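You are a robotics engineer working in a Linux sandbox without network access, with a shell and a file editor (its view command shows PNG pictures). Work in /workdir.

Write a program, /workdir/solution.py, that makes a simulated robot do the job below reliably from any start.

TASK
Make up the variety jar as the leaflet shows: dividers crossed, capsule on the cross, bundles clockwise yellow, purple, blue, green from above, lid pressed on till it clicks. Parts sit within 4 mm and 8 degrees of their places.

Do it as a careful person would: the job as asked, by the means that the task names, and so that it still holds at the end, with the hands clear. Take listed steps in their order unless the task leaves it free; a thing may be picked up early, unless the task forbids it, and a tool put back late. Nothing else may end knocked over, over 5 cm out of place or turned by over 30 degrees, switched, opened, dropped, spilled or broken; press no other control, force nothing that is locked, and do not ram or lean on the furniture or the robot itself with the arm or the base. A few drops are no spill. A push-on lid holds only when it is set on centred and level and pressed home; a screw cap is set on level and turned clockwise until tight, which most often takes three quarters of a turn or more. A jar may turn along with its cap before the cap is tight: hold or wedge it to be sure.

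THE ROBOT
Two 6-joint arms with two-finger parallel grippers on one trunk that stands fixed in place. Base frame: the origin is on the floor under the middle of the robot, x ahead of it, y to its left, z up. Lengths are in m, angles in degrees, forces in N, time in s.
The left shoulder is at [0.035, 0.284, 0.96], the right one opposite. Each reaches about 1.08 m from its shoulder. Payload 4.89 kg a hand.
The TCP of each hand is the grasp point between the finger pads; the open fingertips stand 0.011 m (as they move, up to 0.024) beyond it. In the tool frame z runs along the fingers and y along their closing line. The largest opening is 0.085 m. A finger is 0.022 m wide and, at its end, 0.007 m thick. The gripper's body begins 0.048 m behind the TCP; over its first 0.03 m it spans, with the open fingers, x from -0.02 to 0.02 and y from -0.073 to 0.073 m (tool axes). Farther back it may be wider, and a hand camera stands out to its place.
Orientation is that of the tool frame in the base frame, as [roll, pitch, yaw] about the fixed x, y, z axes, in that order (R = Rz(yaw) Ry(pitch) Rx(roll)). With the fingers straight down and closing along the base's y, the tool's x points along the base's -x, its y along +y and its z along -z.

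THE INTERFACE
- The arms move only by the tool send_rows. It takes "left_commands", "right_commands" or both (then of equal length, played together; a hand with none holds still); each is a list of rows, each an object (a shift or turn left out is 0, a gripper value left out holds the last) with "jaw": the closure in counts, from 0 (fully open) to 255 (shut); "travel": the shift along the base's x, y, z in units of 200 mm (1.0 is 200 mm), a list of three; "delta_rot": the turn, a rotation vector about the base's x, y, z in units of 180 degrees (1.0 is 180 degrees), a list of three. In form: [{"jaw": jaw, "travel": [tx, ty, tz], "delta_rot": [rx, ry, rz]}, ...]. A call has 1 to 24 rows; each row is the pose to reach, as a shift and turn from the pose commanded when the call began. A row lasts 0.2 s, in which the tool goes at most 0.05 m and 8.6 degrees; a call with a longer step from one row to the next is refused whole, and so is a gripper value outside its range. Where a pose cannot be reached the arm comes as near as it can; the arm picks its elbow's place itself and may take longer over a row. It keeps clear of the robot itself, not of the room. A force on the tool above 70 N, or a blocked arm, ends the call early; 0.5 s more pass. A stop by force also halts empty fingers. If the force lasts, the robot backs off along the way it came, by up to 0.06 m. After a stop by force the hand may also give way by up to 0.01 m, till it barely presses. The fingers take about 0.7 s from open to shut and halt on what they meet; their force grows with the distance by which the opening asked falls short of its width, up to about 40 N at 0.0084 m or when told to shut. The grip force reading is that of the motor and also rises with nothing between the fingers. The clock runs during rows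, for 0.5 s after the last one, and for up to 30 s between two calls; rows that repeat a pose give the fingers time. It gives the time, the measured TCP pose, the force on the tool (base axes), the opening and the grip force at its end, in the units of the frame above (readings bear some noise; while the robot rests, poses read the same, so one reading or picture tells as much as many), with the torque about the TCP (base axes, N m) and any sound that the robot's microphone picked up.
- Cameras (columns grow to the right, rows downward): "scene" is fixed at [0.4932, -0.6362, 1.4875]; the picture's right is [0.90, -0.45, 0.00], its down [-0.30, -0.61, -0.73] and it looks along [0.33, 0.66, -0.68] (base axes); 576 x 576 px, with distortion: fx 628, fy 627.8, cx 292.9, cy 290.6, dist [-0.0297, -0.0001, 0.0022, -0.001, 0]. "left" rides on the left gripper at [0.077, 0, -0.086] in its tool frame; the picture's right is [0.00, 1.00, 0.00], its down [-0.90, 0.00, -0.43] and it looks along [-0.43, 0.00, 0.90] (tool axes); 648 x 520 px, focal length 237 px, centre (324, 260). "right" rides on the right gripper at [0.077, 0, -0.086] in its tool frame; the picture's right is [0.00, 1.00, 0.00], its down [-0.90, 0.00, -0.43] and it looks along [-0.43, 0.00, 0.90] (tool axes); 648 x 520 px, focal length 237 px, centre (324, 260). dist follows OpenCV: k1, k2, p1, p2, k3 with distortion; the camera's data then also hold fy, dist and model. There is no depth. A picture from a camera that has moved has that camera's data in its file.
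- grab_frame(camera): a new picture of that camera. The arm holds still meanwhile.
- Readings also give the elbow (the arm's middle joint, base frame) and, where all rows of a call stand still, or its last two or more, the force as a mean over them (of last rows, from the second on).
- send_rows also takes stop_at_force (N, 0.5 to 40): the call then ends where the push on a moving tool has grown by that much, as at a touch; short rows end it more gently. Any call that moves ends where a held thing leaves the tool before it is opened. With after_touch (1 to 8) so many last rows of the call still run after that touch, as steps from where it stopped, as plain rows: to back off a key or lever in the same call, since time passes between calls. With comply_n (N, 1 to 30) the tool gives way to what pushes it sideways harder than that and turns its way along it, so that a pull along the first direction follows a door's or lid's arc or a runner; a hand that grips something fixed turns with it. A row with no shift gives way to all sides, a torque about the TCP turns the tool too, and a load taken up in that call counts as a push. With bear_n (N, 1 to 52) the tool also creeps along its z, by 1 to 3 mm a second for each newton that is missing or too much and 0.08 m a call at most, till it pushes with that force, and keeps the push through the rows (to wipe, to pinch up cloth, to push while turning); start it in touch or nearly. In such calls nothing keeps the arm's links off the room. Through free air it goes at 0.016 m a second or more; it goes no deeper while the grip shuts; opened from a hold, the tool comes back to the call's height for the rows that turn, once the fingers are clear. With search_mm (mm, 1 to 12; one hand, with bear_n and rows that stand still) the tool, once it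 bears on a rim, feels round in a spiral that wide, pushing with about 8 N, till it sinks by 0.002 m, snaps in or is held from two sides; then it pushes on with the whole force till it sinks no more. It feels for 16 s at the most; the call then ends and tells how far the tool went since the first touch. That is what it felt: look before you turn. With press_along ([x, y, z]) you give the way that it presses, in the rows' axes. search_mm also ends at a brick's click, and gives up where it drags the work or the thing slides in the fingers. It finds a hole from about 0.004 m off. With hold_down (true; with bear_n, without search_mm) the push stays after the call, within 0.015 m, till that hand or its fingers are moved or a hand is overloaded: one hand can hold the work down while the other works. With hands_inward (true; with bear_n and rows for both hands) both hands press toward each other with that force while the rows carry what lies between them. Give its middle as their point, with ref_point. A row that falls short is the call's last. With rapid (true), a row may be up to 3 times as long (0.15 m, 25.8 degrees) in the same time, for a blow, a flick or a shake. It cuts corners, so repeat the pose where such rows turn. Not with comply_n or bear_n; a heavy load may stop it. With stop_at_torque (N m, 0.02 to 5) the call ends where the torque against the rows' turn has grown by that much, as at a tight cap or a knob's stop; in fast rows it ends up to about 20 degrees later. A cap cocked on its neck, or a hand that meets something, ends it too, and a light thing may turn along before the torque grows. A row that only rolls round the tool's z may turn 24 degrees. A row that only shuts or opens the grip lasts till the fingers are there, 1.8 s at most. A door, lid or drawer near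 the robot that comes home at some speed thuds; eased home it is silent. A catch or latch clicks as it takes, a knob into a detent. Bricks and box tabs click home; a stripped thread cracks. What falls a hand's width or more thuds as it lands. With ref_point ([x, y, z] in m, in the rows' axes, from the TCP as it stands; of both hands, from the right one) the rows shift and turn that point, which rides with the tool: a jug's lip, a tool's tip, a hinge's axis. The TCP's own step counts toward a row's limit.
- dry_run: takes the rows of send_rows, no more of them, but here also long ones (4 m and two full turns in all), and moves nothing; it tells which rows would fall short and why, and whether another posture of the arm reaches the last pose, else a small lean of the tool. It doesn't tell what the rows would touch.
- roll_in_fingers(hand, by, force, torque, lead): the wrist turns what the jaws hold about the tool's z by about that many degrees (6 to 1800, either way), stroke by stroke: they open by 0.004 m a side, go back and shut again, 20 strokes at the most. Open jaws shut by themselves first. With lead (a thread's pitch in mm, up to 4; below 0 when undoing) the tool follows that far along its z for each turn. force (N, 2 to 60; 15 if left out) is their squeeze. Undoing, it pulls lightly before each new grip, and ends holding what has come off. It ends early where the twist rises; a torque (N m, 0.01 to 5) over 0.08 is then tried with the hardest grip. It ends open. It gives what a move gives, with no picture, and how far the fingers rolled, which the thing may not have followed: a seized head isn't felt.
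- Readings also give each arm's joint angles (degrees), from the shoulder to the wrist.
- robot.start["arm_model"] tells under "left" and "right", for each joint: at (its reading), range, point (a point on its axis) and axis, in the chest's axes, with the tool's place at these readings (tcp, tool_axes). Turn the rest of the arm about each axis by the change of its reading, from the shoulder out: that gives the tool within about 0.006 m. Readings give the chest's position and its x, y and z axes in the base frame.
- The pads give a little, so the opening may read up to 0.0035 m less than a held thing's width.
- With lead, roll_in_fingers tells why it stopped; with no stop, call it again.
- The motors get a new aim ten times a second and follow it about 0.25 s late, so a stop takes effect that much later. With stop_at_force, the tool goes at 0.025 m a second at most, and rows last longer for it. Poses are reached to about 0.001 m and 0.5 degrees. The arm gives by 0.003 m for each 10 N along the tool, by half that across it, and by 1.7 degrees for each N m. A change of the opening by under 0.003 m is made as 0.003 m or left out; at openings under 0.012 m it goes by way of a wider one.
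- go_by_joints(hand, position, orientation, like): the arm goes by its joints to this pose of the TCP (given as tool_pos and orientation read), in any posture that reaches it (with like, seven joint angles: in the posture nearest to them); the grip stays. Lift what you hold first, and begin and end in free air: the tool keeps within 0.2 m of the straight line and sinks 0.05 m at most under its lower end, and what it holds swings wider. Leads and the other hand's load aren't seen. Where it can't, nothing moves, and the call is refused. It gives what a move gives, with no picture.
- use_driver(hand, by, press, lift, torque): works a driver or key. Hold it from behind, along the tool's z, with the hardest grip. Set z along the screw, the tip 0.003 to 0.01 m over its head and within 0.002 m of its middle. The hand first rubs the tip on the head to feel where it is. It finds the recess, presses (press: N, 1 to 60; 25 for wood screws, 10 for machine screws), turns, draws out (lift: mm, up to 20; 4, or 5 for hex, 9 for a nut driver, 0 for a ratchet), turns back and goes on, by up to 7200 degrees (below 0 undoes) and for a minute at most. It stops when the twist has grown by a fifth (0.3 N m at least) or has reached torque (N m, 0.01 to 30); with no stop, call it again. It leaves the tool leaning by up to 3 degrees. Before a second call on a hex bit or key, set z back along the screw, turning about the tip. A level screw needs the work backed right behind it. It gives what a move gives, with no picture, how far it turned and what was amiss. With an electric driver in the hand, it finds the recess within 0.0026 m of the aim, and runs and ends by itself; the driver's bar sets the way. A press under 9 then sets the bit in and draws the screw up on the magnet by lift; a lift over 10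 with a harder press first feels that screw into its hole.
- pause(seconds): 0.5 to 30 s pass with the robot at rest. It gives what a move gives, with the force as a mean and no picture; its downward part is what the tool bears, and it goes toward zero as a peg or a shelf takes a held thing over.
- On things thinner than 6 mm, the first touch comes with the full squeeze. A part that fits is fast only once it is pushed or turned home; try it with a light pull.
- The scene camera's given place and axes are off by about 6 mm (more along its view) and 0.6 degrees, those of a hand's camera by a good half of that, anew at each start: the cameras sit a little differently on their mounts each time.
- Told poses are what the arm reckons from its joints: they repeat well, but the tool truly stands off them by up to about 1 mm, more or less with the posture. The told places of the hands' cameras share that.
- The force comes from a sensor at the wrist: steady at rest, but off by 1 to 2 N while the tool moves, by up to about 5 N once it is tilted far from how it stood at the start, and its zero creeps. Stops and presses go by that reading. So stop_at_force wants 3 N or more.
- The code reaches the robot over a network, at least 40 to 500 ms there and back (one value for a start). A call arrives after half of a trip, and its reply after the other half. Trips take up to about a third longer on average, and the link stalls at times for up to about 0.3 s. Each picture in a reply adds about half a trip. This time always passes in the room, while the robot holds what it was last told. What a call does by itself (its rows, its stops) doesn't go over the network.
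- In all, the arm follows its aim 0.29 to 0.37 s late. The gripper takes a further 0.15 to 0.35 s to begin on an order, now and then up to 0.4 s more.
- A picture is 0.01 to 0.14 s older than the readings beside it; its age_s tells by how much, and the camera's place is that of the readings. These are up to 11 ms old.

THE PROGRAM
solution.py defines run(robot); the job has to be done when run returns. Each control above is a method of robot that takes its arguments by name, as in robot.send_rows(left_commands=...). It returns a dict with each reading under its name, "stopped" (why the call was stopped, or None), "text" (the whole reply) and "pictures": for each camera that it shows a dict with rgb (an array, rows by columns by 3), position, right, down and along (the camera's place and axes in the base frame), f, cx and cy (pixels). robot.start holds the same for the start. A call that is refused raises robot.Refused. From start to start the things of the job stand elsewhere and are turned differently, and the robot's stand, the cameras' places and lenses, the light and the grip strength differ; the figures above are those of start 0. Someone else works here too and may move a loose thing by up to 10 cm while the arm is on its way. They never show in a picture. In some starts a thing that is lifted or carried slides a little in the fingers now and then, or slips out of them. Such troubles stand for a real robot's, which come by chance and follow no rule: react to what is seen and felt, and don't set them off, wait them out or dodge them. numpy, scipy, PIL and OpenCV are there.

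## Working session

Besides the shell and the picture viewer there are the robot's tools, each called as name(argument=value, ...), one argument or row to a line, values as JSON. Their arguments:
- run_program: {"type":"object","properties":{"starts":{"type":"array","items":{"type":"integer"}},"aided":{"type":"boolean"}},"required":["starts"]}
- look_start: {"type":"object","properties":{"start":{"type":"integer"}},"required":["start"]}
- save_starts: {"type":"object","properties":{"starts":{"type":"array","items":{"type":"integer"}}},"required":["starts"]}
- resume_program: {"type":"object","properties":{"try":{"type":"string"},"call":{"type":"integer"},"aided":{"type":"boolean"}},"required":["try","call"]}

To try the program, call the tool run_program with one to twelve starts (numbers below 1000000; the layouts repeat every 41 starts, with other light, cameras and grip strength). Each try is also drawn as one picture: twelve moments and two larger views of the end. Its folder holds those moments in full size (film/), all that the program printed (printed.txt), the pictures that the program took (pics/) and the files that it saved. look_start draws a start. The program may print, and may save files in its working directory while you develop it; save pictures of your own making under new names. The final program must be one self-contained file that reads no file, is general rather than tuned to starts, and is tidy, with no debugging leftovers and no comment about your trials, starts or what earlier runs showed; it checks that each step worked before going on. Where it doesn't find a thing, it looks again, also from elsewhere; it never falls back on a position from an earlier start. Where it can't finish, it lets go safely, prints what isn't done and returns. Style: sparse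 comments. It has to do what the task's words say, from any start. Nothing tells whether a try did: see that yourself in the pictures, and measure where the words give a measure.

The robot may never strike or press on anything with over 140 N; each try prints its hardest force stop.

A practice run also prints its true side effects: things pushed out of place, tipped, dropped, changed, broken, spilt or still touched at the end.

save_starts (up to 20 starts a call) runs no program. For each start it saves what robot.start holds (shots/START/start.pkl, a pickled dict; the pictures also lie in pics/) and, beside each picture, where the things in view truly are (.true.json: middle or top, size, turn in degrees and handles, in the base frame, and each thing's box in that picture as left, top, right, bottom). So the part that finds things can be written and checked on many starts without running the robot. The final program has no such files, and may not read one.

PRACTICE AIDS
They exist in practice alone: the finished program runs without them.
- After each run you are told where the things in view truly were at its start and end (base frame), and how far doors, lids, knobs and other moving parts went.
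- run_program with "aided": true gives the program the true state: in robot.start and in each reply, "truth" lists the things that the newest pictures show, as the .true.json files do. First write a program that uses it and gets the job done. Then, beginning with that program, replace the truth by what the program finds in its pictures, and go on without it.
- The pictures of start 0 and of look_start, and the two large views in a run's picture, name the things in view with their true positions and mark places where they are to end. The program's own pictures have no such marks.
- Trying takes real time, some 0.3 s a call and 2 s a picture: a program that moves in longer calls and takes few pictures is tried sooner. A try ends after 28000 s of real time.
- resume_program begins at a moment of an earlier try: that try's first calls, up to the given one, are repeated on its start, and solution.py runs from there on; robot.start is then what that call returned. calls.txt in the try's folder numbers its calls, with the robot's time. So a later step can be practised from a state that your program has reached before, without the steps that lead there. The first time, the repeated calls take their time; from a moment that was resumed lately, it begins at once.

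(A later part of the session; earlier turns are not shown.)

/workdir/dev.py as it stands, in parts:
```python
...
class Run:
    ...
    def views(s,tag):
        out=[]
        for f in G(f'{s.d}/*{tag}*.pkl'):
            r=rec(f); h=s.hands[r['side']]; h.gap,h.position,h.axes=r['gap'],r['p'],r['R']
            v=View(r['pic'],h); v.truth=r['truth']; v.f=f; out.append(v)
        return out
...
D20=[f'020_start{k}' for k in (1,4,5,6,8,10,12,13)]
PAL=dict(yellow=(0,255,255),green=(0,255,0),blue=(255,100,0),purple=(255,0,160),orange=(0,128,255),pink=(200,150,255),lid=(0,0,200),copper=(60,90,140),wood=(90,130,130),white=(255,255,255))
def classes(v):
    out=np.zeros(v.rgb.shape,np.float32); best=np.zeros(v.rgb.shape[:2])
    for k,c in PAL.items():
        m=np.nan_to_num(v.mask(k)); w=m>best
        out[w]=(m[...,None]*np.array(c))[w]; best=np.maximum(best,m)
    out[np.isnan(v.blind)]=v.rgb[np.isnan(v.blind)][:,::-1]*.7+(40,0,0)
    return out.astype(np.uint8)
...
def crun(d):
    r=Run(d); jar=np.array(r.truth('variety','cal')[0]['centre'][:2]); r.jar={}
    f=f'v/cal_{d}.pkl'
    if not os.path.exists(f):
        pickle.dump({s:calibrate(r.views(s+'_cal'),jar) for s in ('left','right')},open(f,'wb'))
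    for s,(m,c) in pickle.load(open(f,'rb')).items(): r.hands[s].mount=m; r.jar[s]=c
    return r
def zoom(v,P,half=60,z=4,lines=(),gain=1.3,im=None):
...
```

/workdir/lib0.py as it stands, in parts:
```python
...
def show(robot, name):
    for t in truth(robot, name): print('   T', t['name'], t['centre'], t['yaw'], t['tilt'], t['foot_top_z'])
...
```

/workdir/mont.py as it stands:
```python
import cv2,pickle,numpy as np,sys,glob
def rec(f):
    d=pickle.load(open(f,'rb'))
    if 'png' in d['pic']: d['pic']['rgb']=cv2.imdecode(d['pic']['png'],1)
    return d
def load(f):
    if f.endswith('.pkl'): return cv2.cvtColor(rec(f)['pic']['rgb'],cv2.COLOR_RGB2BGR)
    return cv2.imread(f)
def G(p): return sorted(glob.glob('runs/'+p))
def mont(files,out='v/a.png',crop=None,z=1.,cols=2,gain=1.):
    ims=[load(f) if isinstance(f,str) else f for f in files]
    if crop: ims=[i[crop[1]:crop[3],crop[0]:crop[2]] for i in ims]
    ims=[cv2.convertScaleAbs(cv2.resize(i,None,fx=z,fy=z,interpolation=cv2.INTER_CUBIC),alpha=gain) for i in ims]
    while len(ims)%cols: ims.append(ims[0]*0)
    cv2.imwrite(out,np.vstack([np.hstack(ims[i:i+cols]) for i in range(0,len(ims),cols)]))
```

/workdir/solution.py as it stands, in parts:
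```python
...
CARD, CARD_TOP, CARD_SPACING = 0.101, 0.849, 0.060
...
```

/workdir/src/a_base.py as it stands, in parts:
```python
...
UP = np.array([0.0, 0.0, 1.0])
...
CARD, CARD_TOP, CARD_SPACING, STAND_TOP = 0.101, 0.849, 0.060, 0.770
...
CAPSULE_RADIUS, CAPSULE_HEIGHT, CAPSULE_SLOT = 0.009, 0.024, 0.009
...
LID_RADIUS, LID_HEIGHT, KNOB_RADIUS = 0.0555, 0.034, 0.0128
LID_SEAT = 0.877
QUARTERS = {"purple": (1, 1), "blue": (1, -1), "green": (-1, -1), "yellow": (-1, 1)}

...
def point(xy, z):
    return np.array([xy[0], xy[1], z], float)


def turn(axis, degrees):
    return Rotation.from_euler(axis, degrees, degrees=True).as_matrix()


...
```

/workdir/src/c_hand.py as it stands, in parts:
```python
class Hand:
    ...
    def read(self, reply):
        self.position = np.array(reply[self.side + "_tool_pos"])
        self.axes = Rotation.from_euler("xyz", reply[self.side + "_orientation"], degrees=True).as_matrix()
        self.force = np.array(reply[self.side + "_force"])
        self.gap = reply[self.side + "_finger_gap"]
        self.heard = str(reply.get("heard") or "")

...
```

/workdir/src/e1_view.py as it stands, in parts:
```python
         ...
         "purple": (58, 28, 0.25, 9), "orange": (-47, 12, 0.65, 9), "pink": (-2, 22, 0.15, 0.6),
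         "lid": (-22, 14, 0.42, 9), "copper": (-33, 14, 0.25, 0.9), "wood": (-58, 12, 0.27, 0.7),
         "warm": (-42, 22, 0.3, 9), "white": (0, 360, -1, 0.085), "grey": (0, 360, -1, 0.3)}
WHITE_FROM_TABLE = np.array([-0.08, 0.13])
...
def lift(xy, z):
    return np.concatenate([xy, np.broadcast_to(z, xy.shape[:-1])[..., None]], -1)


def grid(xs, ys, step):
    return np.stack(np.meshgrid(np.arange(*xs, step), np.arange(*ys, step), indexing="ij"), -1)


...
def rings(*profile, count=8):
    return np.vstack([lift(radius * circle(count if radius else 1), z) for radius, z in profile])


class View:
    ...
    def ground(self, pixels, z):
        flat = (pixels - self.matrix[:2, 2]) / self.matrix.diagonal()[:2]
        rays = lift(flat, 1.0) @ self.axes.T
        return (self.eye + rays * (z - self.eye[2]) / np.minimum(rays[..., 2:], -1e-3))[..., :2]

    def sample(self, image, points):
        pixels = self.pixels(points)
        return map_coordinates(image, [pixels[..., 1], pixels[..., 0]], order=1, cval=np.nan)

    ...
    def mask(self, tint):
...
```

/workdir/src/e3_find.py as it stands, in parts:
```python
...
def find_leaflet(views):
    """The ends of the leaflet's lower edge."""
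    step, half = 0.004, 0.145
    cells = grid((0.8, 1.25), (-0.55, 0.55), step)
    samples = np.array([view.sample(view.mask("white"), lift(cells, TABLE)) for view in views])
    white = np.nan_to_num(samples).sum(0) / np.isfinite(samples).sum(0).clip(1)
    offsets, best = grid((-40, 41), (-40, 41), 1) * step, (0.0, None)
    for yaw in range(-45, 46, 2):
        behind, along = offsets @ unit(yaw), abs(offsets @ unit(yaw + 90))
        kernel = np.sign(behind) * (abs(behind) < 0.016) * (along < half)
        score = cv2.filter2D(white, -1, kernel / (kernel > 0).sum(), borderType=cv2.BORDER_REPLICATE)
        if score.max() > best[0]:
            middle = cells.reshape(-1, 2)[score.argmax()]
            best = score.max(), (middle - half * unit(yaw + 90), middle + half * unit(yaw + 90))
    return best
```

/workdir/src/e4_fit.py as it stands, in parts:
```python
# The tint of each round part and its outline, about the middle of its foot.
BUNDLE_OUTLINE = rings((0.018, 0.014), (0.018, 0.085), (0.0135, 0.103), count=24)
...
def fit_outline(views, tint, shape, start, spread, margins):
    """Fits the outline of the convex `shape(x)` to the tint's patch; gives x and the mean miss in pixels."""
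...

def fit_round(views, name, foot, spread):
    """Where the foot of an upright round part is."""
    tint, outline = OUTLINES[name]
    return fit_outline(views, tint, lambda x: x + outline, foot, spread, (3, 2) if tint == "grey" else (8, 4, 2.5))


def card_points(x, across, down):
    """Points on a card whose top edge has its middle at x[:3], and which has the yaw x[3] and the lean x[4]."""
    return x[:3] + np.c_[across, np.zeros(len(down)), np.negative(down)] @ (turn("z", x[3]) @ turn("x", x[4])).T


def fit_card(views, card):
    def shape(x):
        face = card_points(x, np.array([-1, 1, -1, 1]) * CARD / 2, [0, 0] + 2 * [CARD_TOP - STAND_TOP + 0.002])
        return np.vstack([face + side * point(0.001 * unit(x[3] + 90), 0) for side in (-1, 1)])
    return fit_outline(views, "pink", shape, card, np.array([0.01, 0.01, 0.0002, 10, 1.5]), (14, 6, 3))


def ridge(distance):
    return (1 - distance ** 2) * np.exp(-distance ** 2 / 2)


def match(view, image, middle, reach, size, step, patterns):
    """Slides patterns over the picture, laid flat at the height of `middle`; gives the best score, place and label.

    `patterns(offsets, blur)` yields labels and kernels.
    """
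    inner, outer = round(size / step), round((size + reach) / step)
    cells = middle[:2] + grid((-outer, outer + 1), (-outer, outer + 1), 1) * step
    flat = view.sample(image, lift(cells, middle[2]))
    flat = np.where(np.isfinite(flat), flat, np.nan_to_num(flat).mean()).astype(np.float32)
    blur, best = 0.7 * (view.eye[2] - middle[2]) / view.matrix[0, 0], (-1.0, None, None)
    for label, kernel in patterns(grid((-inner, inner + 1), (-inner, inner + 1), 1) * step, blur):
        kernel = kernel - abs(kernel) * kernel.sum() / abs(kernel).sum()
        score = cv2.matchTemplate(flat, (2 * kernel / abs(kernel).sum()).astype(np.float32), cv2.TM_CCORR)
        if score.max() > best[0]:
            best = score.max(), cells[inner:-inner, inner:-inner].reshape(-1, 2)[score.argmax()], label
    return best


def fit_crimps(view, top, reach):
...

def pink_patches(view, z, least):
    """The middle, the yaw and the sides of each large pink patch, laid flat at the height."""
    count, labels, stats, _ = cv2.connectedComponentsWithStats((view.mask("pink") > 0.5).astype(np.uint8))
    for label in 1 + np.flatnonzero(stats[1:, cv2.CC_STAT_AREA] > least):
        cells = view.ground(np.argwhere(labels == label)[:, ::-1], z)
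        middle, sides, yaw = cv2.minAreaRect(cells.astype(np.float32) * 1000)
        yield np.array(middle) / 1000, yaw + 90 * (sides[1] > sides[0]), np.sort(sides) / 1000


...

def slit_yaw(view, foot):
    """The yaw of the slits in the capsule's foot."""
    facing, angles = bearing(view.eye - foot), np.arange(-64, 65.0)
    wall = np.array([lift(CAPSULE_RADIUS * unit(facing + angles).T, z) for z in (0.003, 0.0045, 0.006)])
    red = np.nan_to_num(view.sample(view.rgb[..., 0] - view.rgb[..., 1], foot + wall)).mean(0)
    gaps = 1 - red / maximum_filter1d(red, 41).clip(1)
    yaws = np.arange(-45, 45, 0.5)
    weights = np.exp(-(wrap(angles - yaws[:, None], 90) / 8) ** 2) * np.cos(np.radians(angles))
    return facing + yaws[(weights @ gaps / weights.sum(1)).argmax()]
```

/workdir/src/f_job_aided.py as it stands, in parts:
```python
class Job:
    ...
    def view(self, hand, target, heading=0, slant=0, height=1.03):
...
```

```bash
cd /workdir && python3 - <<'EOF'
p='src/e4_fit.py'; s=open(p).read()
a=s.index('# The tint of each round'); b=s.index('FAN = ')
s=s[:a]+'''BUNDLE_OUTLINE = rings((0.018, -0.096), (0.018, -0.025), (0.0135, -0.007), count=24)
LID_OUTLINE = rings((0.051, -LID_HEIGHT), (LID_RADIUS, 0.012 - LID_HEIGHT), count=60)
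'''+s[b:]
a=s.index('def fit_round'); b=s.index('def card_points')
s=s[:a]+'''def fit_upright(view, tint, outline, top, rise=0.0002):
    """Where the top of an upright round part is, and the miss; its height may be off by `rise`."""
    return fit_outline([view], tint, lambda x: x + outline, top, np.array([0.01, 0.01, rise]), (10, 4, 2.5))


'''+s[b:]
a=s.index('def pink_patches'); b=s.index('def slit_yaw')
s=s[:a]+'''def fit_edge(view, jar):
    """The score, the middle and the yaw of the top edge of a lone divider in the jar."""
    def edges(offsets, blur):
        for yaw in range(0, 180, 2):
            along, across = abs(offsets @ turn("z", yaw)[:2, :2]).transpose(2, 0, 1)
            ends = (along < 0.003) | (along > 0.051)
            yield yaw, ridge(across / (blur + 0.0005)) * np.where(ends, -1, 1) * (along < 0.055)
    return match(view, np.log(view.rgb[..., ::2].sum(2) + 20), point(jar, 0.849), 0.03, 0.055, 0.0005, edges)


def patches(view, tint, z, least):
    """The middle, the yaw and the sides of each large patch of the tint, laid flat at the height."""
    _, labels, stats, _ = cv2.connectedComponentsWithStats((view.mask(tint) > 0.5).astype(np.uint8))
    for label in 1 + np.flatnonzero(stats[1:, cv2.CC_STAT_AREA] > least):
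        cells = view.ground(np.argwhere(labels == label)[:, ::-1], z)
        middle, sides, yaw = cv2.minAreaRect(cells.astype(np.float32) * 1000)
        yield np.array(middle) / 1000, yaw + 90 * (sides[1] > sides[0]), np.sort(sides) / 1000


def share(view, tint, points):
    return np.nan_to_num(view.sample(view.mask(tint), points)).mean()


def standing_cards(view):
    """The dividers that stand in the wooden stand, by name."""
    cards = {}
    for middle, yaw, sides in patches(view, "pink", 0.83, 120):
        if not 0.075 < sides[1] < 0.15:
            continue
        card, miss = fit_card([view], np.r_[middle, CARD_TOP, yaw, 0])
        face = card_points(card, *grid((-0.045, 0.046), (0.005, 0.07), 0.01).reshape(-1, 2).T)
        beside = [lift(card[:2] + grid((-0.04, 0.041), (y, y + 0.003), 0.004) @ turn("z", -card[3])[:2, :2], STAND_TOP)
                  for y in (-0.012, 0.012)]
        if miss < 2.5 and share(view, "pink", face) > 0.7 and max(share(view, "wood", p) for p in beside) > 0.6:
            left, slot, right = (share(view, "pink", card_points(card, np.add(u, [-0.001, 0, 0.001]), [0.001] * 3))
                                 for u in (-0.013, 0, 0.013))
            cards[FIRST if min(left, right) - slot > 0.25 else SECOND] = card
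    return cards


'''+s[b:]
s=s.replace('''def slit_yaw(view, foot):
    """The yaw of the slits in the capsule's foot."""
''','''def slit_yaw(view, top):
    """The yaw of the slits in the capsule's foot."""
    foot = top - CAPSULE_HEIGHT * UP
''')
open(p,'w').write(s)
p='src/e1_view.py'; s=open(p).read()
s=s.replace(', "grey": (0, 360, -1, 0.3)','').replace(' "copper": (-33, 14, 0.25, 0.9),','')
open(p,'w').write(s)
p='src/e3_find.py'; s=open(p).read()
s=s.replace('''    return best

''','''    return best[1]

''').replace("best = grid((-40, 41), (-40, 41), 1) * step, (0.0, None)","best = grid((-40, 41), (-40, 41), 1) * step, (0.4, None)").replace('''"""The ends of the leaflet's lower edge."""''','''"""The ends of the leaflet's lower edge; None if it does not show."""''')
open(p,'w').write(s)
p='src/a_base.py'; s=open(p).read()
s=s.replace('''QUARTERS =''','''FIRST, SECOND = "slot-up divider", "slot-down divider"
QUARTERS =''')
open(p,'w').write(s)
EOF
sed -i "s/copper=(60,90,140),//" dev.py
cat > t6.py <<'EOF'
from dev import *
for d in D20:
    r=crun(d); out=[]
    for v in r.views('stand'):
        T=[t for t in v.truth if 'slotted' in t['name'] and t['centre'][2]<.7995 and np.hypot(*(t['centre'][:2]-r.jar['left']))>.03]
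        C=standing_cards(v)
        out.append('%d/%d '%(len(C),len(T))+' '.join('%.0f'%(1000*min([np.hypot(*(c[:2]-t['centre'][:2])) for t in T if (t['tilt']<90)==(n==FIRST)]+[9])) for n,c in C.items()))
    v=r.views('after_first')[0]; s,x,yaw=fit_edge(v,r.jar[v.hand.side]); t=[t for t in v.truth if 'slotted' in t['name'] and t['tilt']<90][0]
    v2=r.views('cal0')[0]
    print(d,out,'%.2f'%s,(x-r.jar[v.hand.side])*1000,yaw,(t['centre'][:2]-r.jar[v.hand.side])*1000,t['yaw'],t['tilt'],'empty %.2f'%fit_edge(v2,r.jar['left'])[0])
EOF
time python3 t6.py
```

```text
020_start1 ['2/2 2 2', '1/2 2', '1/1 1', '1/1 1'] 0.37 [-15.   -0.5] 90 [-3.75  0.05] 90.0 13 empty 0.05
020_start4 ['1/2 2', '2/2 1 1', '1/1 2', '1/1 2'] 0.39 [-15.  -2.] 90 [-3.99 -1.07] 90.0 13 empty 0.06
020_start5 ['2/2 1 2', '1/2 1', '1/1 2', '1/1 2'] 0.37 [-15.    0.5] 90 [-3.74  1.24] 89.0 13 empty 0.05
020_start6 ['1/2 2', '1/2 2', '1/1 3', '1/1 3'] 0.39 [-15.  -1.] 90 [-4.66 -0.11] 90.0 12 empty 0.06
020_start8 ['1/2 2', '0/2 ', '1/1 2', '1/1 2'] 0.32 [-15.  -2.] 90 [-4.1  -1.75] 90.0 13 empty 0.06
020_start10 ['2/2 1 2', '2/2 2 1', '1/1 2', '1/1 2'] 0.37 [-15.   -0.5] 90 [-4.08  0.49] 90.0 12 empty 0.05
020_start12 ['2/2 1 1', '2/2 1 1', '1/1 2', '1/1 1'] 0.42 [-15.   -0.5] 90 [-3.71  0.33] -90.0 13 empty 0.06
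020_start13 ['1/2 2', '0/2 ', '1/1 1', '1/1 0'] 0.39 [-15.5  -0.5] 90 [-5.15  0.12] 90.0 12 empty 0.07
real	0m32.463s
user	0m31.934s
sys	0m0.688s
```

```bash
cd /workdir && cat > t8.py <<'EOF'
from dev import *
ims=[]
for d in D20:
    r=crun(d)
    for v in r.views('standB_first'):
        L=[]
        for middle, yaw, sides in patches(v, "pink", 0.83, 120):
            if not 0.075 < sides[1] < 0.15: continue
            card, miss = fit_card([v], np.r_[middle, CARD_TOP, yaw, 0])
            if card[0]>.95: continue
            face = card_points(card, *grid((-0.045, 0.046), (0.005, 0.07), 0.01).reshape(-1, 2).T)
            beside = [lift(card[:2] + grid((-0.04, 0.041), (y, y + 0.003), 0.004) @ turn("z", -card[3])[:2, :2], STAND_TOP) for y in (-0.012, 0.012)]
            print(d,card,'%.2f'%miss,'%.2f'%share(v,'pink',face),np.array([share(v,'wood',p) for p in beside]),np.array([share(v, "pink", card_points(card, np.add(u, [-0.001, 0, 0.001]), [0.001] * 3)) for u in (-0.013, 0, 0.013)]))
            L.append(card_points(card,np.array([-1,1,1,-1])*CARD/2,[0,0,.08,.08]))
        t=[t for t in v.truth if 'stand' in t['name']][0]
        ims+=[zoom(v,point(t['centre'],.82),80,2,L),zoom(v,point(t['centre'],.82),80,2,L,im=classes(v),gain=1)]
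mont(ims,cols=6)
EOF
python3 t8.py
```

```text
020_start1 [ 0.72  0.23  0.85 96.94 -2.65] 1.19 1.00 [0.56 0.  ] [1.   0.03 1.  ]
020_start1 [ 0.78  0.24  0.85 97.43  2.72] 0.41 1.00 [0.   0.88] [1. 1. 1.]
020_start4 [  0.79   0.17   0.85 108.75  -2.85] 1.72 1.00 [0.62 0.  ] [1.   0.23 1.  ]
020_start4 [  0.85   0.19   0.85 108.64   3.01] 0.77 1.00 [0.   0.73] [1. 1. 1.]
020_start5 [ 0.69  0.28  0.85 93.45 -2.75] 1.06 1.00 [0.59 0.  ] [1.   0.02 1.  ]
020_start5 [ 0.76  0.29  0.85 94.03  2.84] 0.70 1.00 [0.   0.75] [1. 1. 1.]
020_start6 [  0.68   0.4    0.85 103.15  -3.22] 1.79 1.00 [0.59 0.  ] [1.   0.11 1.  ]
020_start6 [  0.74   0.41   0.85 103.28   2.76] 0.76 1.00 [0.  0.8] [1. 1. 1.]
020_start8 [ 0.77  0.3   0.85 92.51 -3.2 ] 1.77 1.00 [0.44 0.02] [1.   0.04 1.  ]
020_start8 [ 0.84  0.31  0.85 92.66  3.79] 1.17 1.00 [0.   0.55] [1. 1. 1.]
020_start10 [ 0.84  0.23  0.85 92.27 -3.51] 0.79 0.99 [0.61 0.83] [1.  0.5 1. ]
020_start10 [ 0.9   0.23  0.85 92.3   2.05] 0.47 1.00 [0.   0.83] [1. 1. 1.]
020_start12 [ 0.8   0.31  0.85 70.92 -3.1 ] 1.45 1.00 [0.84 0.  ] [1.   0.08 1.  ]
020_start12 [ 0.86  0.29  0.85 71.14  3.32] 1.26 1.00 [0.   0.96] [1. 1. 1.]
020_start13 [ 0.65  0.09  0.85 96.39 -3.46] 1.62 1.00 [0.33 0.  ] [1.   0.18 1.  ]
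020_start13 [ 0.71  0.1   0.85 96.66  3.08] 0.97 1.00 [0.   0.46] [1. 1. 1.]
```

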